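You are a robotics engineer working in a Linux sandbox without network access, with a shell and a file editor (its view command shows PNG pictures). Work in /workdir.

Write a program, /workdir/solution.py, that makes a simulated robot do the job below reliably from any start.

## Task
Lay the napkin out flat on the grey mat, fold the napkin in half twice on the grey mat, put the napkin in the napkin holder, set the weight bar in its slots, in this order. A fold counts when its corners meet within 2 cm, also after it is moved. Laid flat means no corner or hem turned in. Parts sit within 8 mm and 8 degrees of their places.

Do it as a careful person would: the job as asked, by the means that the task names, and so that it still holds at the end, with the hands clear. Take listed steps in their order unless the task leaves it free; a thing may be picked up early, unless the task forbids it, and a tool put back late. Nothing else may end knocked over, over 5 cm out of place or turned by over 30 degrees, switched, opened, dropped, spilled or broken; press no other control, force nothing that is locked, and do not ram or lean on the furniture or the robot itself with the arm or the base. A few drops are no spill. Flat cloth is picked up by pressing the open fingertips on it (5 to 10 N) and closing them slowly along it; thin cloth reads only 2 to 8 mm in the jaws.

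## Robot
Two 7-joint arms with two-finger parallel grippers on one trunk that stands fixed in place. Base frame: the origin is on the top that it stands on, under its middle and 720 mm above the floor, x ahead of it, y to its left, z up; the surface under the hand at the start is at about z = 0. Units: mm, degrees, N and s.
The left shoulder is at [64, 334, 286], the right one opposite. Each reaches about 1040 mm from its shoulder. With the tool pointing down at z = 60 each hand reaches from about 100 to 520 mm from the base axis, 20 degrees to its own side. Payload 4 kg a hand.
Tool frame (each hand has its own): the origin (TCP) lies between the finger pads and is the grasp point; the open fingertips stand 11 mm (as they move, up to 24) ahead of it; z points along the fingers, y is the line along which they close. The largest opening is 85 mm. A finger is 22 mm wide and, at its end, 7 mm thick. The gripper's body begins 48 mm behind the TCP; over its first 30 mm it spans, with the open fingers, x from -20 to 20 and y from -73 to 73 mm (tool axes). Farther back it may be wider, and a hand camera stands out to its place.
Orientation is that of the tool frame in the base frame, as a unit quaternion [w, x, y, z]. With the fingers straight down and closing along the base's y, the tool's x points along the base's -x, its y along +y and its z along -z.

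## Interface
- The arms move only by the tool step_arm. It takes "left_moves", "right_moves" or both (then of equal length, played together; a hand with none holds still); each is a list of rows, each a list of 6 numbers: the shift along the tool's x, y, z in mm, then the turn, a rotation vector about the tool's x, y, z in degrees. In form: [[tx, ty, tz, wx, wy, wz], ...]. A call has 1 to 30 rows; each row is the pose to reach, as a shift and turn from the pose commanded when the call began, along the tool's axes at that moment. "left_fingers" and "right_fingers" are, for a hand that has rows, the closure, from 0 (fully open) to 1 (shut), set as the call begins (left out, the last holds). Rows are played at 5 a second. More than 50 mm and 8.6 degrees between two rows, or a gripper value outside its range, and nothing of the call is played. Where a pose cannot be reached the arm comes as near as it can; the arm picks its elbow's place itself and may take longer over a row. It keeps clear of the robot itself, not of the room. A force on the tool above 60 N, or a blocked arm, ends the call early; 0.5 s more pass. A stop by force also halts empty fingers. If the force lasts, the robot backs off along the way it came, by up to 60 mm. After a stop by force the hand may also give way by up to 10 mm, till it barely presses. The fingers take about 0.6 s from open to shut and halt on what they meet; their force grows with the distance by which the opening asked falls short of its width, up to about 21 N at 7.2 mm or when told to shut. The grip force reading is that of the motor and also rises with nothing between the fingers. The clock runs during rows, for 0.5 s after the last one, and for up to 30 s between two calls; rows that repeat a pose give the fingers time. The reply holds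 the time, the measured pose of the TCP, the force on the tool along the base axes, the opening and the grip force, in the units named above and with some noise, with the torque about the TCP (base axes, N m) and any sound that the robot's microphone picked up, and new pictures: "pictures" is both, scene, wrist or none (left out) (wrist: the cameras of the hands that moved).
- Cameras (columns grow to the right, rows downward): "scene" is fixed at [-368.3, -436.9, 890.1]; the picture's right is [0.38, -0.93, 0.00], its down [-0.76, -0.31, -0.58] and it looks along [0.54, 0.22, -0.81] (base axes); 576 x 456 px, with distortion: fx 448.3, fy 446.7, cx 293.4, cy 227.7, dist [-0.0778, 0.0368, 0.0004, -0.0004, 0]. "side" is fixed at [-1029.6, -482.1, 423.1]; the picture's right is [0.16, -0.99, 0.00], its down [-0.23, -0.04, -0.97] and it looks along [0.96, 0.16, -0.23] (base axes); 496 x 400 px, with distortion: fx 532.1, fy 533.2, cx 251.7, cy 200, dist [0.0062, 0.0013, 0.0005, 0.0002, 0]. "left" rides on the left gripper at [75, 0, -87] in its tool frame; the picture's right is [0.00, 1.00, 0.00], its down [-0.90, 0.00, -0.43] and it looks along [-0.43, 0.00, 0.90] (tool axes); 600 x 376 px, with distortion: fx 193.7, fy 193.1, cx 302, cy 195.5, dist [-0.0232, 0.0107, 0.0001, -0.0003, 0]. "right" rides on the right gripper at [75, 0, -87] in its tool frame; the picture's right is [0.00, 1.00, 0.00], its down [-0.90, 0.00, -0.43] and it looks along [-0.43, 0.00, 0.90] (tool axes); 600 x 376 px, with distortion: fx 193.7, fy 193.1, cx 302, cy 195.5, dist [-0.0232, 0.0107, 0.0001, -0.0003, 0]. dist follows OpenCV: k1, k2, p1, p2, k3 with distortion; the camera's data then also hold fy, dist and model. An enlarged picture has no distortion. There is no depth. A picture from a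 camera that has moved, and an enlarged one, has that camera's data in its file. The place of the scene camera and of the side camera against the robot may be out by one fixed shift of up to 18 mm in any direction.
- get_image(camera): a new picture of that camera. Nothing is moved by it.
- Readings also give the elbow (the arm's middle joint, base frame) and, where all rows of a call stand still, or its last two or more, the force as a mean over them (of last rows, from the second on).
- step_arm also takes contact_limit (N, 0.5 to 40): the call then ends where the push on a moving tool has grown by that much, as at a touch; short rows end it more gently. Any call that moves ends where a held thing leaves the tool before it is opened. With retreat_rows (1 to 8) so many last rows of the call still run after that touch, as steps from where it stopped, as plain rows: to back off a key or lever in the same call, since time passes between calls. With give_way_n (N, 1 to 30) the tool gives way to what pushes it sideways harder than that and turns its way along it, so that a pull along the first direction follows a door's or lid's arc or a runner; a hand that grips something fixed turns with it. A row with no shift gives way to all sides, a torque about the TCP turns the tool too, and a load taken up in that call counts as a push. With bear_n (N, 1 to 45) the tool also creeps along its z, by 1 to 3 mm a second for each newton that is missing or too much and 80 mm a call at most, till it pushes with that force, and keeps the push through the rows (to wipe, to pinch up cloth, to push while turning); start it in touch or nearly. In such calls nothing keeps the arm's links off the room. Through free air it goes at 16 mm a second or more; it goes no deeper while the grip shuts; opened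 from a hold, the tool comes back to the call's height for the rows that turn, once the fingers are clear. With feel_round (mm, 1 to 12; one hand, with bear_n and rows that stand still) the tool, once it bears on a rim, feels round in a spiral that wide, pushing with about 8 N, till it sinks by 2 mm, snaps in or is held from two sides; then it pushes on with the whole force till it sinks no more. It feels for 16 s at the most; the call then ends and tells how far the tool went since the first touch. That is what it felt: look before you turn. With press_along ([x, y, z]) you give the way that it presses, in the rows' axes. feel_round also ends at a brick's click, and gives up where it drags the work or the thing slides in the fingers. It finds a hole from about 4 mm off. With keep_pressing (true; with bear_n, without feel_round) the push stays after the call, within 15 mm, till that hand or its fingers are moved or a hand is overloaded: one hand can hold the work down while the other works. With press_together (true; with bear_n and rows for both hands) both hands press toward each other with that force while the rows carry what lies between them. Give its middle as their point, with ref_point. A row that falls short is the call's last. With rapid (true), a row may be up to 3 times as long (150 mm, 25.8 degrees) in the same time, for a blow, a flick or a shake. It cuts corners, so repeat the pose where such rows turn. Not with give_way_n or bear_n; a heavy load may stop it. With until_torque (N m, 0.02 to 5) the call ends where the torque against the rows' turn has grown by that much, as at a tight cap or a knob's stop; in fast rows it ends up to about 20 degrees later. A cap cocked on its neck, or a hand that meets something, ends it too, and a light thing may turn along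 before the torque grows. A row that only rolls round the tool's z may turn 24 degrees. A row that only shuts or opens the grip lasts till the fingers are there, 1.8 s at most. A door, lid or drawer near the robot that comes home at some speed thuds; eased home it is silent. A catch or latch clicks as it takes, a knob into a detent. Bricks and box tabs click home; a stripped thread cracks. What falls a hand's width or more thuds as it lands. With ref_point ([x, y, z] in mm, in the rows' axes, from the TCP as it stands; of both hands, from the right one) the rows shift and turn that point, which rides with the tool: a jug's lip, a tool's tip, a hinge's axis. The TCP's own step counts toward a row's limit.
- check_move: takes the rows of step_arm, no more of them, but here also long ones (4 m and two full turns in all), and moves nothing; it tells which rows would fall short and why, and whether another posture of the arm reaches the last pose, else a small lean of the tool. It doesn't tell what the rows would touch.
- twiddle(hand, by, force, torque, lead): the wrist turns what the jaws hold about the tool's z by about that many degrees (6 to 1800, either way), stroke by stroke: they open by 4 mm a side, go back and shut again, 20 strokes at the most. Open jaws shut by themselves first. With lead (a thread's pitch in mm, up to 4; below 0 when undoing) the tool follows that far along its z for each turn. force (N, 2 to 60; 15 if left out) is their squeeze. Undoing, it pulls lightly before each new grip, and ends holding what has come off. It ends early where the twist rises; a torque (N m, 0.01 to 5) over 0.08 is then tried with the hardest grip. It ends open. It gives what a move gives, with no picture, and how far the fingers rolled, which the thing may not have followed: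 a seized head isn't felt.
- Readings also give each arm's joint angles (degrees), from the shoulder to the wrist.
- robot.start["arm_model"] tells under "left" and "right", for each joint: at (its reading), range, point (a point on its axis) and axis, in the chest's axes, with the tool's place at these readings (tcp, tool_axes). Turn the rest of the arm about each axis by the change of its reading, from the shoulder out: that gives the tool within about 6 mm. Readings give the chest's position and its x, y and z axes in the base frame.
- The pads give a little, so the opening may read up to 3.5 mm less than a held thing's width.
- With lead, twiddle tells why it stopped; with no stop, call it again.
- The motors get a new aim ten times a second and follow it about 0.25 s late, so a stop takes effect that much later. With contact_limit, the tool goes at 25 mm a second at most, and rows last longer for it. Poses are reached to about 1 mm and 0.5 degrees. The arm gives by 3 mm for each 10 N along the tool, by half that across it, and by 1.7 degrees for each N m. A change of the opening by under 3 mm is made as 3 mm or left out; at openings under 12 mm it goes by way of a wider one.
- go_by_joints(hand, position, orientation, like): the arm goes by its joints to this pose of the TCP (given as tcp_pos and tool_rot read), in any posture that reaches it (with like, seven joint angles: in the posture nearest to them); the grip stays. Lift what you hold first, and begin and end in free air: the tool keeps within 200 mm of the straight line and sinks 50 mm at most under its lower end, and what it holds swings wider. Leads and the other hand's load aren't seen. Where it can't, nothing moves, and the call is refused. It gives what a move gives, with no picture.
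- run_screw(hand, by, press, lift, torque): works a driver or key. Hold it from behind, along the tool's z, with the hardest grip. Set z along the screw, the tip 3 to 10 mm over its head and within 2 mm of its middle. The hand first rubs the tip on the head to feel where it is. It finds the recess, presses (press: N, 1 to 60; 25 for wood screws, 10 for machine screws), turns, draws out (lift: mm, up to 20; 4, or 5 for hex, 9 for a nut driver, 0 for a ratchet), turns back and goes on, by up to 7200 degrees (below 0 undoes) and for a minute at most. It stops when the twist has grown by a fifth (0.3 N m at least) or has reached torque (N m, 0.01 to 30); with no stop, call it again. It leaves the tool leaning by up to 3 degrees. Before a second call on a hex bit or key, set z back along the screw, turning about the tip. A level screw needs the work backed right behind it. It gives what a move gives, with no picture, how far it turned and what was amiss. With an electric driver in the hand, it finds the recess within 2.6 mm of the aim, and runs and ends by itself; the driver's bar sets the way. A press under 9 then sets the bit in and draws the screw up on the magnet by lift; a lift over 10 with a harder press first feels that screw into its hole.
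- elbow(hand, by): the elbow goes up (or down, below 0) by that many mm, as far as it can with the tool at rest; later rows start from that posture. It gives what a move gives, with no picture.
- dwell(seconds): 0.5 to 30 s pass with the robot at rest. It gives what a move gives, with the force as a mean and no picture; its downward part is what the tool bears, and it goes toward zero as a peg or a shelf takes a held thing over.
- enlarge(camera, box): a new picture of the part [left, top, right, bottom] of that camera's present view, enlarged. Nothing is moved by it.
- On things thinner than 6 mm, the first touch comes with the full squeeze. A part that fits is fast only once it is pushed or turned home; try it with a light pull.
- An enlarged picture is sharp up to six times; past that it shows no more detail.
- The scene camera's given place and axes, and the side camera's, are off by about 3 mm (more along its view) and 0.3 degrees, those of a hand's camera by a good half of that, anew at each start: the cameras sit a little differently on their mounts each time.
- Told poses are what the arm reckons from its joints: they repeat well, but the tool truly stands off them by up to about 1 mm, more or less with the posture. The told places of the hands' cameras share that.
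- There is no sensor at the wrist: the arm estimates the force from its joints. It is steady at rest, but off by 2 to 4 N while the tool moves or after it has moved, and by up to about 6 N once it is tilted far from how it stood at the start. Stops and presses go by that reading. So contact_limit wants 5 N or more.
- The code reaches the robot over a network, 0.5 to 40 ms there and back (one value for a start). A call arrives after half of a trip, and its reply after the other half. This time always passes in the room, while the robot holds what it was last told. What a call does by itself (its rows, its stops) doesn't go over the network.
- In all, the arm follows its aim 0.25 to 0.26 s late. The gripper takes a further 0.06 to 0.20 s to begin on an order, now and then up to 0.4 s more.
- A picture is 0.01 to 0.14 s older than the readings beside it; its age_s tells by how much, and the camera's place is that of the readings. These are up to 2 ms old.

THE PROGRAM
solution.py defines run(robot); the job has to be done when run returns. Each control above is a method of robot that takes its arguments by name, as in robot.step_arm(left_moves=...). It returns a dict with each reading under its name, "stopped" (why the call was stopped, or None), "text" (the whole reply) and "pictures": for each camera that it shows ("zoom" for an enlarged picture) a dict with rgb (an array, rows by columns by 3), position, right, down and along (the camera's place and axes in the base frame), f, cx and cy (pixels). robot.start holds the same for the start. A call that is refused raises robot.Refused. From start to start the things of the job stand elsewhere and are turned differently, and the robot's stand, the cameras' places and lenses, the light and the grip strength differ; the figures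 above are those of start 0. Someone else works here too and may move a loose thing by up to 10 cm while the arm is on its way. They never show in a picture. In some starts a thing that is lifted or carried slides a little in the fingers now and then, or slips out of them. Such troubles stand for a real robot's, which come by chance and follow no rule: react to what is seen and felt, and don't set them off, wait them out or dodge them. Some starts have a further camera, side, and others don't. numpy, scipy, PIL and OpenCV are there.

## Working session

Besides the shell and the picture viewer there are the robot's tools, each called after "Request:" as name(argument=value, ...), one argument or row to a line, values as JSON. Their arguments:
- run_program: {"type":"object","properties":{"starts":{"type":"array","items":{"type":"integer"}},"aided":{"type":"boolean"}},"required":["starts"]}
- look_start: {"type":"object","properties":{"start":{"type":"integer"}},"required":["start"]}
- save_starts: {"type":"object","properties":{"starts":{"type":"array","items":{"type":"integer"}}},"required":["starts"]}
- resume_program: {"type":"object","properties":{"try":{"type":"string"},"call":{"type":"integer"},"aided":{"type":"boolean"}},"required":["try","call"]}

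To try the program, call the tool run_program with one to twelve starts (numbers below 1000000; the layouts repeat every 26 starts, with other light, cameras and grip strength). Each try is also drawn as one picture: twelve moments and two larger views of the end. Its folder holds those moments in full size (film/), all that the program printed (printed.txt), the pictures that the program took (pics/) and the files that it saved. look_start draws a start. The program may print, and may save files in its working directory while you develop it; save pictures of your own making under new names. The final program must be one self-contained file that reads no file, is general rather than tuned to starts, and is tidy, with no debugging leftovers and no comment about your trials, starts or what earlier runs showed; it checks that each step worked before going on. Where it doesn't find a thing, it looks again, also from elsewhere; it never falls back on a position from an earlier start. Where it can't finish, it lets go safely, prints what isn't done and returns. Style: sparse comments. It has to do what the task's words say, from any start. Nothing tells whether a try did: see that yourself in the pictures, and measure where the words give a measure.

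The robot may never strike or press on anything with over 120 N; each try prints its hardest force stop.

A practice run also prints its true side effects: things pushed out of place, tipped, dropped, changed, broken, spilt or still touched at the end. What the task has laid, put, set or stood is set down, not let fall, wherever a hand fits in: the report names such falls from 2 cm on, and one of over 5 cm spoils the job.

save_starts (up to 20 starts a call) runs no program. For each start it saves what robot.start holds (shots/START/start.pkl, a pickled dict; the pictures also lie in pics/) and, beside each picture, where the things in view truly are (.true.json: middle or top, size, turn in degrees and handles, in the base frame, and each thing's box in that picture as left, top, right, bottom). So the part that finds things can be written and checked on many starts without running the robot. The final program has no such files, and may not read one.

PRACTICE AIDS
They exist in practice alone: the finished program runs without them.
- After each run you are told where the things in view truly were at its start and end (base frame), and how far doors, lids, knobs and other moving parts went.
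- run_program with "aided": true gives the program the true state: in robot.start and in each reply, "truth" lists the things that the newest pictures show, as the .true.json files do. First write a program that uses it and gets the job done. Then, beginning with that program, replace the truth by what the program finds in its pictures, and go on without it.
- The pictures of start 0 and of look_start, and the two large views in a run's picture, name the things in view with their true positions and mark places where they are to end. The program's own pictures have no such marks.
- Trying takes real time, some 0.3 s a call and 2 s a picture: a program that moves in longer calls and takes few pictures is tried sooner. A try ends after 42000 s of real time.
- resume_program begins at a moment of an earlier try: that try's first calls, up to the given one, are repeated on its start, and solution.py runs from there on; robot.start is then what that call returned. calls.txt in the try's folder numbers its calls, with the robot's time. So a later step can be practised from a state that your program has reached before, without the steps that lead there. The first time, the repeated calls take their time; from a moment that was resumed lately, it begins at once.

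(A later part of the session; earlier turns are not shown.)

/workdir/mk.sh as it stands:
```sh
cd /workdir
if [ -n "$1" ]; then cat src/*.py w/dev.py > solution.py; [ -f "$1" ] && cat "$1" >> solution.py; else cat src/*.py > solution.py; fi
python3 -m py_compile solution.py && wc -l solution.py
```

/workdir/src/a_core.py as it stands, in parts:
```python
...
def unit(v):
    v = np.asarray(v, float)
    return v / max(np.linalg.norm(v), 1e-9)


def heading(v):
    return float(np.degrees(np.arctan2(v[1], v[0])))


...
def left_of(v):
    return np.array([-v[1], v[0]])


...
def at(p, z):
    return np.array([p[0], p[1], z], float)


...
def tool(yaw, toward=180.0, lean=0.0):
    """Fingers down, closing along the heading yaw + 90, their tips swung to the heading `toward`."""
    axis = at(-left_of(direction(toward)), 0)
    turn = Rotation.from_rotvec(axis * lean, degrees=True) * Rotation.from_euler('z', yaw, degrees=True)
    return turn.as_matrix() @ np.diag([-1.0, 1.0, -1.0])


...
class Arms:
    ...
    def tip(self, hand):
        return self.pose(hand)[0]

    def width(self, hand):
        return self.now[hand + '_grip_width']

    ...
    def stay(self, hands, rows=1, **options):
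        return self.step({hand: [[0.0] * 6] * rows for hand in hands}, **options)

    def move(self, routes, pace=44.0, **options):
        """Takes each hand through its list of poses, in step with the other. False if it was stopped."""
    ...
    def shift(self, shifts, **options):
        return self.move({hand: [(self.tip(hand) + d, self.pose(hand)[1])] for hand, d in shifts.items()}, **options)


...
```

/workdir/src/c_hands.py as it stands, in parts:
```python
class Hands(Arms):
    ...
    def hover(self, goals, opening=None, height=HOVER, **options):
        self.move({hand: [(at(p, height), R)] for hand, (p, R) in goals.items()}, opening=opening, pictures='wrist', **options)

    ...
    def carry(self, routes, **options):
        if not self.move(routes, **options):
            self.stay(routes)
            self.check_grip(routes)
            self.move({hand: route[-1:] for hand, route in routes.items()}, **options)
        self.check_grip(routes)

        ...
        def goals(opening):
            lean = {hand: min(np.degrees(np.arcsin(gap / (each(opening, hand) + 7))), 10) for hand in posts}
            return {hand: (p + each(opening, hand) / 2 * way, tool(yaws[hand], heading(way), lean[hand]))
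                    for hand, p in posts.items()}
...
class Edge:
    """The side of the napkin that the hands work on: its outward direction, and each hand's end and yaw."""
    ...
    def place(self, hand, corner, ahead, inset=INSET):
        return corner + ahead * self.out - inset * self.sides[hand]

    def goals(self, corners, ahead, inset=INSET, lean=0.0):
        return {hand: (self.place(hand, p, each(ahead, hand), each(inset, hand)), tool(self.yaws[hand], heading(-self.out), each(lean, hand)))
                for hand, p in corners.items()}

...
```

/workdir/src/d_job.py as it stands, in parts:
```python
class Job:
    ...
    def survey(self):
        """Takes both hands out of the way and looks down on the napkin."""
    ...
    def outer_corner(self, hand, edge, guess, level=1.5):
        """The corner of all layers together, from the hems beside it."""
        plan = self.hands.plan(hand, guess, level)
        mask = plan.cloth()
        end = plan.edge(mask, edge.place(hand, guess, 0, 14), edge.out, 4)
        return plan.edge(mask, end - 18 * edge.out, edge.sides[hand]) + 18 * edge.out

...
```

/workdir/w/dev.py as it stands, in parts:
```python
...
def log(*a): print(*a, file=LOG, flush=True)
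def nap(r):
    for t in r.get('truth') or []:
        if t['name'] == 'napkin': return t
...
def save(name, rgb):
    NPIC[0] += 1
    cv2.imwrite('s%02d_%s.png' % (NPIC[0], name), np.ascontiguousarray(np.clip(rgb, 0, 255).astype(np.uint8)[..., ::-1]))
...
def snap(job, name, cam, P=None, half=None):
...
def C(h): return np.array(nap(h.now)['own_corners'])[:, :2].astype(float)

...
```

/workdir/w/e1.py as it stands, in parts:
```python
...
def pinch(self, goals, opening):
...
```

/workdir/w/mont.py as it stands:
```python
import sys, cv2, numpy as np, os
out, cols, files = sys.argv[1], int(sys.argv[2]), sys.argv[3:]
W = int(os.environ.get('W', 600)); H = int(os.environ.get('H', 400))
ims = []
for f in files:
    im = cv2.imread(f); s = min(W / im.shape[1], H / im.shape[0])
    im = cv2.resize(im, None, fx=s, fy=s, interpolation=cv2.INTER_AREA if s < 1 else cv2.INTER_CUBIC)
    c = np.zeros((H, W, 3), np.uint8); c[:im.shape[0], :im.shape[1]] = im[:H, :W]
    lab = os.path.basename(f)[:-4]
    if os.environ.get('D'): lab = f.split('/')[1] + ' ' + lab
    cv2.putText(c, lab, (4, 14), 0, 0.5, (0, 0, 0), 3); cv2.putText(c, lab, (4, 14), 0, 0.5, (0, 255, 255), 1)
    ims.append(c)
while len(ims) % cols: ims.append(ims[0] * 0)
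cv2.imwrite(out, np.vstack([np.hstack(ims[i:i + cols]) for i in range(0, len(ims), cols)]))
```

```bash
cd /workdir; cat src/b_see.py; cat w/dev.py; cat w/variant.txt
```

```text
def project(picture, points):
    axes = np.array([picture['right'], picture['down'], picture['along']], float)
    q = (np.asarray(points, float) - picture['position']) @ axes.T
    x, y = (q[..., i] / np.maximum(q[..., 2], 1e-3) for i in (0, 1))
    if picture.get('dist') is not None:
        k1, k2, p1, p2, k3 = picture['dist']
        r2 = np.minimum(x * x + y * y, 6.0)
        k = 1 + r2 * (k1 + r2 * (k2 + r2 * k3))
        x, y = (x * k + 2 * p1 * x * y + p2 * (r2 + 2 * x * x), y * k + p1 * (r2 + 2 * y * y) + 2 * p2 * x * y)
    return np.stack([picture['cx'] + picture['f'] * x, picture['cy'] + picture.get('fy', picture['f']) * y], -1)


def disc(radius):
    return cv2.getStructuringElement(cv2.MORPH_ELLIPSE, (2 * int(radius) + 1,) * 2)


def opened(mask, radius):
    return cv2.morphologyEx(mask.astype(np.uint8), cv2.MORPH_OPEN, disc(radius)) > 0


def closed(mask, radius):
    return cv2.morphologyEx(mask.astype(np.uint8), cv2.MORPH_CLOSE, disc(radius)) > 0


def grown(mask, radius):
    return cv2.dilate(mask.astype(np.uint8), disc(radius)) > 0


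def largest(mask):
    count, labels, stats, _ = cv2.connectedComponentsWithStats(mask.astype(np.uint8))
    return labels == 1 + np.argmax(stats[1:, cv2.CC_STAT_AREA]) if count > 1 else mask


class Plan:
    """A picture redrawn as seen from straight above, on a level plane; rows run along x, columns along y."""

    def __init__(self, picture, low, high, z=0.0, cell=1.5, fingers=False):
        self.low, self.cell = np.array(low, float), cell
        x, y = np.meshgrid(np.arange(low[0], high[0], cell), np.arange(low[1], high[1], cell), indexing='ij')
        self.xy = np.stack([x, y], -1)
        uv = project(picture, np.stack([x, y, np.full_like(x, z)], -1)).astype(np.float32)
        height, width = picture['rgb'].shape[:2]
        self.seen = self.clear = (uv > 1).all(-1) & (uv < [width - 2, height - 2]).all(-1)
        if fingers:
            u, v = (uv - [picture['cx'], picture['cy']]).transpose(2, 0, 1) / picture['f']
            self.clear = self.seen & ((v < 0.05) | (np.abs(u) > 0.6 + v))
        self.rgb = cv2.remap(np.asarray(picture['rgb'], np.float32), uv[..., 0], uv[..., 1], cv2.INTER_LINEAR,
                             borderMode=cv2.BORDER_REPLICATE) + 4

    def outline(self, mask):
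        contours, _ = cv2.findContours(mask.astype(np.uint8), cv2.RETR_EXTERNAL, cv2.CHAIN_APPROX_NONE)
        return max(contours, key=len)[:, 0, ::-1] * self.cell + self.low

    def wood(self):
        """About one on the wooden top, about zero on everything grey, black or red."""
        yellow = cv2.GaussianBlur(self.rgb[..., 1] - self.rgb[..., 2], (0, 0), 0.7)
        low, high = np.percentile(yellow[self.seen], (15, 92))
        return np.clip((yellow - low) / max(high - low, 10), 0, 0.8) / 0.8

    def match(self, values, boxes, yaws, where=True):
        """Score, place and heading at which a shape stands out best; a box is (offset, half length, half width)."""
        half = int((max(np.hypot(abs(offset) + a, b) for offset, a, b in boxes) + 10) / self.cell)
        grid = np.stack(np.mgrid[-half:half + 1, -half:half + 1], -1).astype(np.float32) * self.cell
        best = (-np.inf, None, None)
        for yaw in yaws:
            u, v = grid @ direction(yaw), grid @ left_of(direction(yaw))
            inside = np.max([np.minimum(a - abs(u - offset), b - abs(v)) for offset, a, b in boxes], 0)
            shape = np.clip(inside / self.cell + 0.5, 0, 1).astype(np.float32)
            kernel = shape - cv2.GaussianBlur(shape, (0, 0), 5 / self.cell)
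            score = cv2.filter2D(values.astype(np.float32), -1, kernel / (kernel * shape).sum())
            score = np.where(where, score, -1)
            index = np.unravel_index(np.argmax(score), score.shape)
            if score[index] > best[0]:
                best = float(score[index]), self.xy[index].copy(), float(yaw)
        return best

    def corner(self, mask, guess, outward, reach=45.0):
        """The mask's corner near a guess and the directions of its two hems, the clockwise one first."""
        contours, _ = cv2.findContours(mask.astype(np.uint8), cv2.RETR_EXTERNAL, cv2.CHAIN_APPROX_NONE)
        cells = np.concatenate([np.zeros((0, 2), int)] + [c[:, 0, ::-1] for c in contours if len(c) > 80])
        points = cells[~grown(~self.clear, 5 / self.cell)[tuple(cells.T)]] * self.cell + self.low
        near = points[np.linalg.norm(points - guess, axis=1) < reach]
        if len(near) < 20:
            return None
        tip = near[np.argmax(near @ outward)]
        away = np.linalg.norm(points - tip, axis=1)
        lines = []
        for side in (1, -1):
            hem = points[(away > 7) & (away < 36) & (side * (points - tip) @ left_of(outward) > 0)]
            if len(hem) < 10:
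                return None
            line = cv2.fitLine(hem.astype(np.float32), cv2.DIST_HUBER, 1.0, 0.01, 0.01)[:, 0].astype(float)
            lines.append((line[2:], line[:2] * np.sign(line[:2] @ (line[2:] - tip))))
        (a, u), (b, v) = lines
        if abs(u @ v) > 0.6:
            return None
        crossing = a + np.linalg.solve(np.array([u, -v]).T, b - a)[0] * u
        return (crossing if np.linalg.norm(crossing - tip) < 8 else tip), u, v

    def edge(self, mask, p, way, half=6.0):
        """The point at which a line from p leaves the mask for good."""
        offsets = self.xy[mask] - p
        along = offsets[np.abs(offsets @ left_of(way)) < half] @ way
        if len(along) < 30:
            raise Failed('the napkin is not where it was expected')
        return p + way * np.sort(along)[-int(half / self.cell)]

    def stripes(self):
        return opened(self.cloth() & ~self.red(), 1.5 / self.cell)

    def first_stripe(self, p, way):
        """How far from p the middle of the first stripe lies that crosses a line, or None."""
        offsets = self.xy[self.stripes()] - p
        along = offsets[(np.abs(offsets @ left_of(way)) < 8) & (offsets @ way > 22) & (offsets @ way < 75)] @ way
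        if len(along) * self.cell ** 2 < 50:
            return None
        return np.median(along[along < np.percentile(along, 5) + 10])

    def stripe_ends(self, start):
        """Where the stripes that cross the row at x = start end or jump sideways, as they do at an upper hem."""
        _, labels = cv2.connectedComponents(self.stripes().astype(np.uint8))
        first, span, ends = int((start - self.low[0]) / self.cell), int(2.5 / self.cell), []
        for label in np.unique(labels[first])[1:]:
            stripe = (labels == label)[first:]
            rows = np.count_nonzero(stripe.any(1))
            if rows * self.cell > 20:
                middle = (stripe[:rows] * self.xy[0, :, 1]).sum(1) / stripe[:rows].sum(1)
                jumps = np.abs(middle[2 * span:] - middle[:-2 * span])[:-span // 2]
                last = np.argmax(jumps) + span if jumps.max() > 3.5 else rows - 1
                ends.append((start + last * self.cell, middle[last - span]))
        return np.array(ends).reshape(-1, 2)

    def red(self):
        r, g, b = np.log(cv2.GaussianBlur(self.rgb, (0, 0), 0.7)).transpose(2, 0, 1)
        return (r + b - 2 * g > 0.26) & (r - g > 0.3) & (r > np.log(35)) & self.seen

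    def cloth(self):
        """The red cloth together with its light stripes."""
        red = opened(self.red(), 1)
        if not red.any():
            return red
        r, g, b = cv2.GaussianBlur(self.rgb, (0, 0), 0.7).transpose(2, 0, 1).copy()
        spread = 6 / self.cell
        shade = cv2.GaussianBlur(r * red, (0, 0), spread) / (cv2.GaussianBlur(red.astype(np.float32), (0, 0), spread) + 1e-6)
        stripes = b > 1.2 * cv2.morphologyEx(b, cv2.MORPH_OPEN, disc(10 / self.cell))
        stripes &= grown(red, 10 / self.cell) & self.seen & (r > 0.88 * shade)
        inner = stripes & closed(red, 6 / self.cell)
        stripes &= g / b < 1.07 * np.median((g / b)[inner if inner.any() else red])
        return opened(closed(red | stripes, 4.5 / self.cell), 4.5 / self.cell)


def solid(plan):
    return 1 - plan.wood()


def slender(plan):
    return cv2.morphologyEx(plan.wood(), cv2.MORPH_BLACKHAT, disc(10 / plan.cell))


def locate(picture, feature, boxes, z, low, high, yaws):
    """Finds a shape whose middle lies between two points, at first roughly and then finely."""
    size = max(np.hypot(abs(offset) + a, b) for offset, a, b in boxes) + 20
    for cell in (2.0, 0.8):
        plan = Plan(picture, np.subtract(low, size), np.add(high, size), z, cell)
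        where = ((plan.xy >= low) & (plan.xy <= high)).all(-1)
        score, place, yaw = plan.match(feature(plan), boxes, yaws, where)
        low, high, yaws = place - 5, place + 5, yaw + np.arange(-1.5, 1.6, 0.25)
    return score, place, yaw


def polygon_area(points):
    x, y = points[..., 0], points[..., 1]
    return (x * np.roll(y, -1, -1) - y * np.roll(x, -1, -1)).sum(-1) / 2


class Cloth:
    """The napkin's outline. Corners go near-left, near-right, far-right, far-left; side i starts at corner i."""

    def __init__(self, plan, mask):
        self.outline = plan.outline(mask)
        if polygon_area(self.outline) < 0:
            self.outline = self.outline[::-1]
        self.area = polygon_area(self.outline)
        self.contour = self.outline.astype(np.float32)
        hull = cv2.approxPolyDP(cv2.convexHull(self.contour), 2.0, True)[:, 0].astype(float)
        if len(hull) < 4:
            hull = cv2.convexHull(self.contour)[:, 0].astype(float)
        fours = hull[np.array(list(combinations(range(len(hull)), 4)))]
        four = fours[np.argmax(np.abs(polygon_area(fours)))]
        if polygon_area(four) < 0:
            four = four[::-1]
        sides = np.array([unit(v) for v in np.roll(four, -1, 0) - four])
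        self.corners = np.roll(four, -np.argmax(np.roll(sides[:, 1], 2) - sides[:, 1]), 0)
        self.lengths = np.linalg.norm(np.roll(self.corners, -1, 0) - self.corners, axis=1)
        self.centre = self.corners.mean(0)
        self.square = np.array([self.sharp_corner(i) for i in range(4)])
        near_left, near_right, far_right, far_left = self.square
        self.far = unit(far_left + far_right - near_left - near_right - left_of(far_left + near_left - far_right - near_right))

    def measures(self, width, depth, slack, fill):
        """Whether the outline is a rectangle of about that size."""
        diagonals = np.linalg.norm(self.corners[:2] - self.corners[2:], axis=1)
        return (np.all(np.abs(self.lengths - [width, depth] * 2) < slack) and np.ptp(diagonals) < 2 * slack
                and self.area > fill * width * depth)

    def middle(self):
        moments = cv2.moments(self.contour)
        return np.array([moments['m10'], moments['m01']]) / moments['m00']

    def side_points(self, i):
        a, b = (np.argmin(np.linalg.norm(self.outline - self.corners[k % 4], axis=1)) for k in (i, i + 1))
        return np.roll(self.outline, -a, 0)[:(b - a) % len(self.outline) + 1]

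    def sharp_corner(self, i):
        """Where the two hems that meet at a corner cross."""
        lines = []
        for side in (i - 1, i):
            points = self.side_points(side)
            away = np.linalg.norm(points - self.corners[i], axis=1)
            points = points[(away > 10) & (away < 60)].astype(np.float32)
            if len(points) < 5:
                return self.corners[i]
            lines.append(cv2.fitLine(points, cv2.DIST_HUBER, 1.5, 0.01, 0.01)[:, 0].astype(float))
        a, b = lines
        t = np.linalg.lstsq(np.array([a[:2], -b[:2]]).T, b[2:] - a[2:], rcond=1e-2)[0]
        crossing = a[2:] + t[0] * a[:2]
        return crossing if np.linalg.norm(crossing - self.corners[i]) < 15 else self.corners[i]

    def depth(self, p):
        """How far p lies inside the outline."""
        return cv2.pointPolygonTest(self.contour, (float(p[0]), float(p[1])), True)

    def inside(self, p, depth):
        """The first point from p toward the middle that lies so deep inside the outline."""
        way = unit(self.centre - p)
        for t in np.arange(0, np.linalg.norm(self.centre - p), 2.0):
            if self.depth(p + t * way) >= depth:
                return p + t * way
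        return self.centre

    def hem(self, corner, side, reach=70.0):
        """The direction in which a side leaves one of its corners."""
        points = self.side_points(side)
        near = np.linalg.norm(points - self.corners[corner], axis=1) < reach
        return unit(points[near].mean(0) - self.corners[corner])




import sys, time, pickle
T0 = time.time(); LOG = open('log.txt', 'w'); NPIC = [0]
def log(*a): print(*a, file=LOG, flush=True)
def nap(r):
    for t in r.get('truth') or []:
        if t['name'] == 'napkin': return t
def brief(r, tag=''):
    s = '%-16s t%.1f r%.0f ' % (tag, r['time'], time.time() - T0)
    for h in HANDS:
        w, x, y, z = r[h + '_tool_rot']; R = Rotation.from_quat([x, y, z, w]).as_matrix()
        s += '%s%s F%s w%.1f ' % (h[0], np.round(np.array(r[h + '_tcp_pos']) + 24 * R[:, 2]).astype(int).tolist(), np.round(r[h + '_wrist_force']).astype(int).tolist(), r[h + '_grip_width'])
    s = s.replace(', ', ',')
    if ELB: s += 'E%s%s ' % tuple(str(np.round(r[h + '_elbow']).astype(int).tolist()).replace(' ', '') for h in HANDS)
    t = nap(r)
    if t: s += '| %s %s %s' % (str(np.array(t['own_corners']).astype(int).tolist()).replace(' ', ''), t['lies_open'], t['top_z'])
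    if r.get('stopped'): s += ' STOP ' + r['stopped'][14:110]
    log(s)
_step = Arms.step
def step(self, rows, opening=None, **o):
    f = sys._getframe(1)
    while f.f_code.co_name in ('move', 'stay', 'shift', 'step', 'glide', 'carry'): f = f.f_back
    try: ok = _step(self, rows, opening, **o)
    finally: brief(self.now, '%s:%d' % (f.f_code.co_name[:11], len(next(iter(rows.values())))))
    if 'short' in self.now['text'] and not self.now['stopped']: log('    TEXT', [l for l in self.now['text'].split('\n') if 'short' in l][0][:200])
    if opening in (24, 32, 40) and f.f_code.co_name == 'pinch': JAM[0] += 1
    if f.f_code.co_name == 'pinch' and PT: log('    TEXT', self.now['text'].replace('\n', ' | ')[:PT])
    return ok
JAM = [0]; NSTEP = [0]
PT = 0; ELB = False
Arms.step = step
def save(name, rgb):
    NPIC[0] += 1
    cv2.imwrite('s%02d_%s.png' % (NPIC[0], name), np.ascontiguousarray(np.clip(rgb, 0, 255).astype(np.uint8)[..., ::-1]))
def draw(P, c=None, marks=()):
    im = np.clip(P.rgb, 0, 255).astype(np.uint8).copy()
    px = lambda p: tuple(int(round(v)) for v in ((np.array(p[:2]) - P.low) / P.cell)[::-1])
    if c is not None:
        for p in c.outline: im[px(p)[::-1]] = (0, 255, 0)
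        for i, p in enumerate(c.corners): cv2.circle(im, px(p), 3 + i, (0, 0, 255), 1)
    for p in marks: cv2.drawMarker(im, px(p), (255, 255, 0), 0, 8)
    return im[::-1, ::-1]
_survey = Job.survey
def survey(self, *a, **k):
    c = _survey(self, *a, **k)
    if c is not None:
        log('   SEEN area %.3f' % (c.area / SIDE ** 2), 'corners', c.corners.round().astype(int).tolist(), 'len', c.lengths.round().tolist(), 'square', c.square.round().astype(int).tolist())
    verdict(self)
    save('survey', draw(self.plan, c))
    return c
Job.survey = survey
_CAMS = {}
def snap(job, name, cam, P=None, half=None):
    r = job.robot
    if P is None: return save(name, r.get_image(camera=cam)['pictures'][cam]['rgb'])
    if cam in HANDS or cam not in _CAMS:
        try: _CAMS[cam] = r.get_image(camera=cam)['pictures'][cam]
        except Exception: return
    c = _CAMS[cam]
    u, v = project(c, np.array(P, float)); s = half * c['f'] / np.linalg.norm(np.array(P) - c['position'])
    H, W = c['rgb'].shape[:2]; k = H / W
    save(name, r.enlarge(camera=cam, box=[int(max(0, u - s)), int(max(0, v - s * k)), int(min(W, u + s)), int(min(H, v + s * k))])['pictures']['zoom']['rgb'])
_corner = Plan.corner
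def corner(self, mask, guess, outward, *a, **k):
    r = _corner(self, mask, guess, outward, *a, **k)
    log('   CORNER', np.round(guess), None if r is None else (r[0].round(1).tolist(), round(heading(r[1])), round(heading(r[2]))))
    im = draw(self, None, [] if r is None else [r[0]]).copy(); e = (mask & ~(cv2.erode(mask.astype(np.uint8), disc(1)) > 0))[::-1, ::-1]; im[e] = (0, 255, 0)
    c = (np.array(im.shape[:2]) - (np.array(guess) - self.low) / self.cell).astype(int); h = int(90 / self.cell)
    save('corner', im[max(0, c[0] - h):c[0] + h, max(0, c[1] - h):c[1] + h])
    return r
Plan.corner = corner
_locate = locate
def locate(picture, feature, boxes, z, low, high, yaws):
    r = _locate(picture, feature, boxes, z, low, high, yaws)
    name = [k for k in ('MAT', 'HOLDER', 'BAR', 'BAR_END', 'KNOB') if globals()[k] is boxes][0]
    log('   LOCATE %s z%.0f score %.2f %s %.2f' % (name, z, r[0], r[1].round(1), r[2]))
    if name != 'MAT' and PICS_LOCATE:
        s = 40 if name in ('BAR_END', 'KNOB') else 170
        P = Plan(picture, r[1] - s, r[1] + s, z, s / 170)
        u = direction(r[2])
        save(name, draw(P, None, [r[1] + (o + i * a) * u + j * b * left_of(u) for o, a, b in boxes for i in (1, -1) for j in (1, -1)]))
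    return r
PICS_LOCATE = False
_nih = Job.napkin_in_holder
def nih(self):
    c = _nih(self); t = nap(self.hands.now)
    log('   TRAY middle', c.middle().round(1), 'turn %.1f' % heading(c.far), 'len', c.lengths.round().tolist(), 'truth', t and t['centre'])
    verdict(self); save('tray', draw(self.plan, c)); return c
Job.napkin_in_holder = nih
def variant():
    n = int(open('/workdir/w/variant.txt').read()); open('/workdir/w/variant.txt', 'w').write(str(n + 1)); log('VARIANT', n); return n
def tips(job, name, hand='right'):
    save(name, job.robot.enlarge(camera=hand, box=[252, 190, 352, 253])['pictures']['zoom']['rgb'])
_tuck = Job.tuck
def tuck_(self, edge, posts, shorts, level=0.0):
    log('   TUCK', {k: (np.round(posts[k]).tolist(), round(float(shorts[k]), 1)) for k in posts}); return _tuck(self, edge, posts, shorts, level)
Job.tuck = tuck_
_ends = Plan.stripe_ends
def ends_(self, start):
    e = _ends(self, start); log('   ENDS', e.round().astype(int).tolist()); save('ends', draw(self, None, e)); return e
Plan.stripe_ends = ends_
_fs = Plan.first_stripe
def fs_(self, p, way):
    r = _fs(self, p, way); log('   STRIPE from', np.round(p), r and round(r, 1)); return r
Plan.first_stripe = fs_
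_edge = Plan.edge
def edge_(self, mask, p, way, half=6.0):
    r = _edge(self, mask, p, way, half); log('   EDGE', np.round(p), round(heading(way)), r.round(1)); return r
Plan.edge = edge_
def C(h): return np.array(nap(h.now)['own_corners'])[:, :2].astype(float)

def verdict(job):
    t = nap(job.hands.now)
    if not t: return
    c = np.array(t['own_corners'], float); d = lambda i, j: np.linalg.norm(c[i] - c[j])
    log('   TRUE folds', job.folds, 'open', t['lies_open'], 'top', t['top_z'], 'mid', t['centre'], 'd03 %.0f d12 %.0f' % (d(0, 3), d(1, 2)), 'spread %.1f' % max(d(i, j) for i, j in combinations(range(4), 2)), str(c.astype(int).tolist()).replace(' ', ''))
_lg = Job.let_go
def lg_(self):
    log('   LETGO', sys.exc_info()[1]); snap(self, 'letgo', 'scene'); return _lg(self)
Job.let_go = lg_
def shear(h):
    c = C(h); d = lambda i, j: np.linalg.norm(c[i] - c[j])
    log('   SHEAR %.1f' % ((d(0, 2) - d(1, 3)) / 2 ** .5), 'sides', [round(d(i, (i + 1) % 4)) for i in range(4)])

def zoom(job, hand, P, half):
    c = job.hands.now['pictures'][hand]
    uv = project(c, [at(np.array(P[:2]) + [i * half, j * half], 2) for i in (1, -1) for j in (1, -1)])
    lo, hi = np.clip(uv.min(0), 0, [600, 376]).astype(int), np.clip(uv.max(0), 0, [600, 376]).astype(int)
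    return job.robot.enlarge(camera=hand, box=[*map(int, lo), *map(int, hi)])['pictures']['zoom']
def check_hems(self, edge, corners):
    self.hands.hover(edge.goals(corners, -15, {'left': 5, 'right': 50}), OPENING, 110)
    for h in HANDS:
        p = corners[h] - 15 * edge.out - 35 * edge.sides[h]
        save(h, draw(Plan(zoom(self, h, p, 60), p - 55, p + 55, 2.5, 0.35)))
    log('   HEMS', {h: corners[h].round(1).tolist() for h in HANDS}, C(self.hands).tolist())
Job.check_hems = check_hems
_skew = Job.skew
def skew_(self):
    shear(self.hands); _skew(self); shear(self.hands)
Job.skew = skew_
_pl = Job.plough
def plough_(self, edge, goals, openings):
    if self.folds == 1 and nap(self.hands.now):
        c = C(self.hands); p, R = goals['right']; o = openings['right']
        face = p - edge.out * o / 2
        log('   GRIP2 lower %.1f top %.1f insets %.1f %.1f' % (*[(c[i] - face) @ edge.out for i in (1, 2)], *[(c[i] - p) @ edge.sides['right'] for i in (1, 2)]), 'bite %.1f' % (o - 6))
    JAM[0] = 0; r = _pl(self, edge, goals, openings)
    if self.folds == 1 and nap(self.hands.now):
        c = np.array(nap(self.hands.now)['own_corners'], float) - self.hands.tip('right')
        log('   HELD2 jam%d' % JAM[0], 'w %.1f %.1f' % (self.hands.width('left'), self.hands.width('right')), c[1:3].round().astype(int).tolist())
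    return r
Job.plough = plough_
def rel(h, tag=''):
    t = nap(h.now); c = np.array(t['own_corners'], float)
    log('   REL', tag, c[0].astype(int).tolist(), str((c[1:] - c[0]).astype(int).tolist()).replace(' ', ''), 'top', t['top_z'], 'spread %.1f' % max(np.linalg.norm(c[i] - c[j]) for i, j in combinations(range(4), 2)), 'mid', t['centre'])

_swing = Arms.swing
def swing_(self, hand, pose, like):
    try: _swing(self, hand, pose, like)
    finally: log('swing', hand, self.now[hand + '_joint angles'], self.now['time'])
Arms.swing = swing_
_srv = Job.survey
def verdict(job, _v=verdict):
    if not nap(job.hands.now) and job.robot.start.get('truth'): job.hands.stay(['left'], pictures='wrist')
    _v(job)
0
```

Request:
resume_program(
  try="122_start23",
  call=65,
  aided=true,
)

```text
start 23: the program ran to its end; ended at 146 s after 21 calls; force stops 0; side effects: nh napkin is still touched; picture: runs/123_start23/film.png
truly, at the start (base frame, mm): napkin middle [185.0, -159.0, 10.0], its own corners [[74.0, 9.0, 1.0], [41.0, -262.0, 1.0], [164.0, -279.0, 13.0], [278.0, -26.0, 2.0]], 54% lying open; grey mat top [182.0, -180.0, 0.0], turned -90.0 degrees; napkin holder top [100.0, -580.0, 4.0], turned -90.0 degrees; weight bar middle [272.0, -549.0, 17.0], turned -89.0 degrees
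truly, at the end (base frame, mm): napkin middle [322.0, -113.0, 5.0], its own corners [[408.0, 76.0, 5.0], [409.0, -297.0, 7.0], [412.0, -238.0, 12.0], [416.0, 65.0, 1.0]], 50% lying open; grey mat top [182.0, -180.0, 0.0], turned -90.0 degrees; napkin holder top [100.0, -580.0, 4.0], turned -90.0 degrees; weight bar middle [272.0, -549.0, 17.0], turned -89.0 degrees; display turntable leaflet middle [604.0, -180.0, -172.0], turned -90.0 degrees; plate rack leaflet middle [404.0, 120.0, -172.0], turned -90.0 degrees; fittings case leaflet middle [404.0, -480.0, -172.0], turned -90.0 degrees
```

```bash
cd /workdir && grep "  S\|floor" runs/123_start23/log.txt; ls runs/123_start23; W=480 H=300 python3 w/mont.py w/m0.png 3 runs/123_start23/s*_tips.png
```

```text
floor -3.7152103930695466
  S down face [0.0, -6.1, -3.0] c1 [9.0, 0.0, 1.0] c2 [6.0, 6.0, 2.0] c0 [0.0, 0.0] w 49.9 Fz 3.3
  S (8, 0) face [-0.0, 6.5, -2.9] c1 [9.0, 6.0, 1.0] c2 [7.0, 10.0, 2.0] c0 [0.0, 0.0] w 50.9 Fz 3.8
  S (13, 7) face [-0.6, 15.1, 1.4] c1 [8.0, 15.0, 5.0] c2 [6.0, 16.0, 6.0] c0 [0.0, 0.0] w 49.9 Fz -2.5
  S (20, 14) face [0.5, 20.0, 11.4] c1 [8.0, 22.0, 16.0] c2 [4.0, 20.0, 20.0] c0 [0.0, 0.0] w 49.9 Fz -1.4
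  S (28, 20) face [0.2, 28.0, 17.6] c1 [10.0, 5.0, 6.0] c2 [2.0, 30.0, 27.0] c0 [0.0, 0.0] w 49.9 Fz -1.6
  S (36, 22) face [-0.5, 35.9, 18.6] c1 [9.0, 5.0, 7.0] c2 [-4.0, 42.0, 25.0] c0 [0.0, 0.0] w 49.9 Fz -1.0
  S (40, 6) face [0.2, 40.5, 2.9] c1 [10.0, 5.0, 6.0] c2 [-3.0, 44.0, 4.0] c0 [0.0, 0.0] w 49.9 Fz -1.3
  S shut face [0.3, 64.3, 5.8] c1 [9.0, 2.0, 7.0] c2 [-3.0, 64.0, 2.0] c0 [1.0, -2.0] w 1.9 Fz 0.4
  S lift face [0.0, 74.3, 45.8] c1 [9.0, 1.0, 7.0] c2 [12.0, 60.0, 12.0] c0 [1.0, -2.0] w 1.9 Fz -2.9
calls.txt
film
film.png
log.txt
pics
printed.txt
s01_tips.png
s02_tips.png
s03_tips.png
s04_tips.png
s05_tips.png
s06_tips.png
s07_tips.png
s08_tips.png
solution.py
```

View /workdir/w/m0.png

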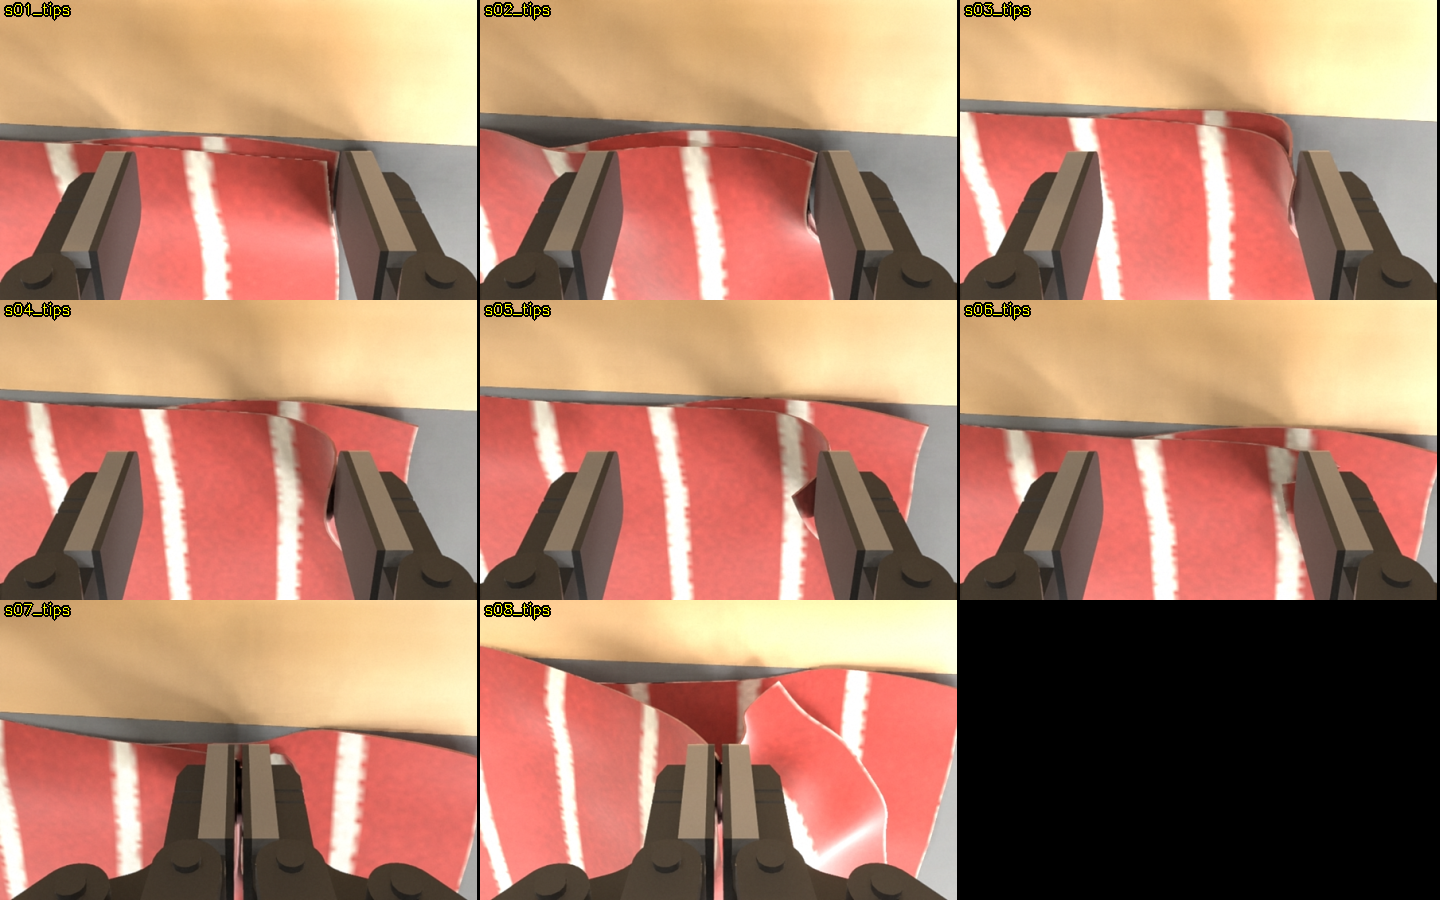

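```bash
cd /workdir
cat > w/e3.py <<'E'
def run(robot):
    job = Job(robot); h = job.hands
    h.stay(['left'], pictures='wrist')
    c = C(h); W = 36; lean = 50
    cloth = job.survey()
    near_left, near_right, far_right, far_left = cloth.square
    onward = unit(far_left + near_left - far_right - near_right)
    yaws = {'left': heading(onward) - 90, 'right': heading(onward) + 90}
    edge = Edge(-onward, left_of(onward), yaws)
    h.move({'left': [((300, 0, 130), tool(45))], 'right': [((430, -400, 130), tool(130))]})
    R = tool(yaws['right'], heading(onward), lean)
    up = R[:, 1] * np.sign(R[2, 1])
    def pose(inset, d, z, w=W):
        face = at(far_right + d * onward - inset * edge.sides['right'], z + 7 * up[2])
        return face + up * w / 2, R
    h.move({'right': [pose(10, -40, 40)]}, opening=W, pictures='wrist')
    h.hover({'left': edge.goals({'left': near_right}, -10, 18, -8)['left']}, 70, 62)
    K = job.outer_corner('left', edge, near_right, 4)
    goal = {'left': (edge.place('left', K, 3 - 16), tool(yaws['left'], heading(edge.sides['left']), 6))}
    h.move({'left': [(at(goal['left'][0], 30), goal['left'][1])]}, opening=38)
    h.pinch(goal, {'left': 38})
    t = h.tip('left')
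    for d in ((5, 3, 40), (20, 8, 80), (45, 15, 115)):
        h.carry({'left': [(t + d, tool(yaws['left']))]}, pace=20)
        snap(job, 'scene', 'scene', (330, -290, 40), 150)
        snap(job, 'right', 'right')
        h.stay(['left'], pictures='wrist')
E
sh mk.sh w/e3.py
```

```text
1053 solution.py
```

Request:
resume_program(
  try="122_start23",
  call=65,
  aided=true,
)

```text
start 23: the program ran to its end; ended at 159 s after 25 calls; force stops 0; side effects: nh napkin is still touched; picture: runs/124_start23/film.png
truly, at the start (base frame, mm): napkin middle [185.0, -159.0, 10.0], its own corners [[74.0, 9.0, 1.0], [41.0, -262.0, 1.0], [164.0, -279.0, 13.0], [278.0, -26.0, 2.0]], 54% lying open; grey mat top [182.0, -180.0, 0.0], turned -90.0 degrees; napkin holder top [100.0, -580.0, 4.0], turned -90.0 degrees; weight bar middle [272.0, -549.0, 17.0], turned -89.0 degrees
truly, at the end (base frame, mm): napkin middle [315.0, -133.0, 22.0], its own corners [[392.0, 53.0, 1.0], [389.0, -323.0, 7.0], [345.0, -309.0, 4.0], [389.0, 55.0, 1.0]], 43% lying open; grey mat top [182.0, -180.0, 0.0], turned -90.0 degrees; napkin holder top [100.0, -580.0, 4.0], turned -90.0 degrees; weight bar middle [272.0, -549.0, 17.0], turned -89.0 degrees; fittings case leaflet middle [404.0, -480.0, -172.0], turned -90.0 degrees; napkin holder middle [100.0, -580.0, 21.0], turned -90.0 degrees; display turntable leaflet middle [604.0, -180.0, -172.0], turned -90.0 degrees
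```

```bash
cd /workdir && tail -12 runs/124_start23/log.txt | cut -c1-230; W=480 H=340 python3 w/mont.py w/m0.png 3 runs/124_start23/s*_scene.png runs/124_start23/s*_right.png
```

```text
   EDGE [ 238. -300.] -90 [ 237.5 -301.1]
   EDGE [ 237. -283.] -180 [ 220.8 -283.2]
run:2            t149.2 r14 l[229,-288,29] F[2,0,0] w38.4 r[399,-324,60] F[0,3,-4] w36.4 | [[407,78,1],[409,-298,1],[406,-292,2],[404,81,1]] 0.5 17.0
press:2          t150.8 r17 l[228,-288,3] F[1,-1,-1] w38.4 r[399,-324,60] F[0,4,-4] w36.4 | [[407,78,1],[409,-298,1],[406,-292,2],[404,81,1]] 0.5 17.0
press:2          t151.8 r19 l[228,-289,0] F[2,0,6] w38.9 r[399,-324,60] F[0,4,-4] w36.4 | [[407,78,1],[409,-298,1],[406,-292,2],[404,81,1]] 0.5 17.0
pinch:1          t152.9 r24 l[228,-289,2] F[1,1,8] w1.9 r[399,-324,60] F[0,4,-4] w36.4 | [[398,61,1],[383,-317,2],[386,-312,2],[395,63,1]] 0.47 28.0
run:3            t154.0 r28 l[232,-285,36] F[1,0,-1] w1.9 r[399,-324,60] F[0,4,-4] w36.4 | [[398,61,1],[388,-317,4],[390,-312,3],[395,63,1]] 0.48 53.0
run:1            t154.8 r33 l[232,-286,36] F[0,0,-1] w1.9 r[399,-324,60] F[0,4,-4] w36.4 | [[398,61,1],[388,-317,4],[390,-312,3],[395,63,1]] 0.48 53.0
run:3            t155.9 r39 l[249,-281,82] F[1,0,-1] w1.9 r[399,-324,60] F[0,4,-4] w36.4 | [[397,57,1],[391,-319,7],[376,-314,2],[393,59,1]] 0.46 99.0
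run:1            t156.6 r45 l[249,-281,82] F[1,0,0] w1.9 r[399,-324,60] F[0,4,-4] w36.4 | [[397,57,1],[391,-319,7],[376,-315,2],[393,59,1]] 0.46 99.0
run:3            t157.8 r52 l[273,-274,118] F[0,0,-2] w1.9 r[399,-324,60] F[0,4,-4] w36.4 | [[392,53,1],[389,-323,7],[346,-310,5],[389,55,1]] 0.43 134.0
run:1            t158.5 r58 l[273,-274,117] F[1,0,-2] w1.9 r[399,-324,60] F[0,4,-4] w36.4 | [[392,53,1],[389,-323,7],[345,-309,4],[389,55,1]] 0.43 134.0
```

View /workdir/w/m0.png

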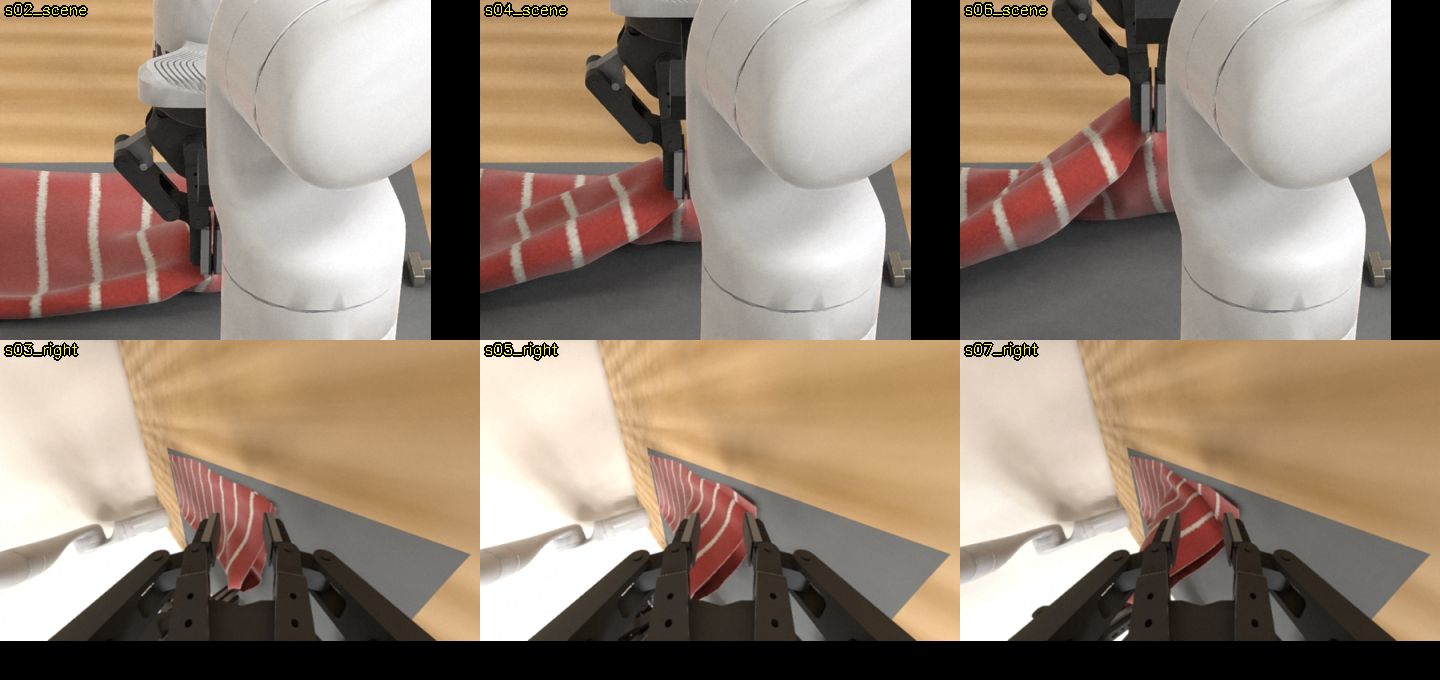

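```bash
cd /workdir && python3 - <<'E'
s=open('w/e3.py').read()
i=s.index("    t = h.tip('left')")
s=s[:i]+'''    t = h.tip('left'); c = C(h) if nap(h.now) else c
    def pose(x, y, z, w=W):
        return np.array([x, y, z + 7 * up[2]]) + up * w / 2, R
    def show(tag):
        h.stay(['right'], pictures='wrist'); cc = np.array(nap(h.now)['own_corners'], float)
        f = h.tip('right') - up * h.width('right') / 2
        log('  S', tag, 'face', f.round().tolist(), 'c1', cc[1].round().tolist(), 'c2', cc[2].round().tolist(), 'w', h.width('right'))
        save('tips', robot.enlarge(camera='right', box=[172, 150, 432, 313])['pictures']['zoom']['rgb'])
    h.carry({'left': [(t + (5, 0, 35), tool(yaws['left'])), (t + (18, 0, 68), tool(yaws['left']))]}, pace=20)
    x = t[0] + 62
    h.move({'right': [pose(x, t[1] - 55, 20), pose(x, t[1] - 45, 1.5)]}, pace=25); show('before')
    h.move({'right': [pose(x, t[1] + 12, 1.5)]}, pace=12); show('in')
    h.carry({'left': [(t + (3, 0, 35), tool(yaws['left']))]}, pace=15); show('lowered')
    c = C(h); end = np.array([c[1][0] - 12, c[1][1] + 24])
    for k in (0.33, 0.66, 1):
        p = np.array([x, t[1] + 12]) * (1 - k) + k * end
        h.move({'right': [pose(p[0], p[1], 1.5)]}, pace=10); show(k)
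    h.move({'right': [pose(p[0], p[1], 3, 2)]}, opening=0); show('shut')
    h.shift({'right': (0, 0, 40)}, pace=15); show('lift')
'''
open('w/e3.py','w').write(s)
E
sh mk.sh w/e3.py
```

```text
1066 solution.py
```

Request:
resume_program(
  try="122_start23",
  call=65,
  aided=true,
)

```text
start 23: the program ran to its end; ended at 175 s after 39 calls; force stops 0; side effects: nh napkin is still touched; picture: runs/125_start23/film.png
truly, at the start (base frame, mm): napkin middle [185.0, -159.0, 10.0], its own corners [[74.0, 9.0, 1.0], [41.0, -262.0, 1.0], [164.0, -279.0, 13.0], [278.0, -26.0, 2.0]], 54% lying open; grey mat top [182.0, -180.0, 0.0], turned -90.0 degrees; napkin holder top [100.0, -580.0, 4.0], turned -90.0 degrees; weight bar middle [272.0, -549.0, 17.0], turned -89.0 degrees
truly, at the end (base frame, mm): napkin middle [310.0, -135.0, 9.0], its own corners [[397.0, 55.0, 1.0], [394.0, -311.0, 64.0], [368.0, -302.0, 67.0], [394.0, 53.0, 2.0]], 47% lying open; grey mat top [182.0, -180.0, 0.0], turned -90.0 degrees; napkin holder top [100.0, -580.0, 4.0], turned -90.0 degrees; weight bar middle [272.0, -549.0, 17.0], turned -89.0 degrees; napkin holder middle [100.0, -580.0, 21.0], turned -90.0 degrees; fittings case leaflet middle [404.0, -480.0, -172.0], turned -90.0 degrees; display turntable leaflet middle [604.0, -180.0, -172.0], turned -90.0 degrees
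```

```bash
cd /workdir && R=$(ls -d runs/* | tail -1); grep "  S \|STOP\|TEXT" $R/log.txt | cut -c1-200; W=480 H=300 python3 w/mont.py w/m0.png 3 $R/s*_tips.png
```

```text
  S before face [291.0, -336.0, 6.0] c1 [396.0, -318.0, 6.0] c2 [376.0, -315.0, 2.0] w 36.4
  S in face [290.0, -277.0, 7.0] c1 [393.0, -318.0, 7.0] c2 [355.0, -309.0, 3.0] w 36.4
  S lowered face [291.0, -277.0, 7.0] c1 [393.0, -318.0, 6.0] c2 [353.0, -308.0, 16.0] w 36.4
  S 0.33 face [321.0, -283.0, 7.0] c1 [394.0, -317.0, 10.0] c2 [362.0, -304.0, 25.0] w 36.4
  S 0.66 face [350.0, -289.0, 7.0] c1 [395.0, -315.0, 17.0] c2 [374.0, -295.0, 51.0] w 36.4
  S 1 face [381.0, -293.0, 6.0] c1 [395.0, -309.0, 26.0] c2 [365.0, -284.0, 58.0] w 36.4
  S shut face [381.0, -294.0, 8.0] c1 [393.0, -311.0, 24.0] c2 [367.0, -309.0, 29.0] w 1.6
  S lift face [381.0, -294.0, 49.0] c1 [394.0, -311.0, 64.0] c2 [368.0, -302.0, 67.0] w 1.6
```

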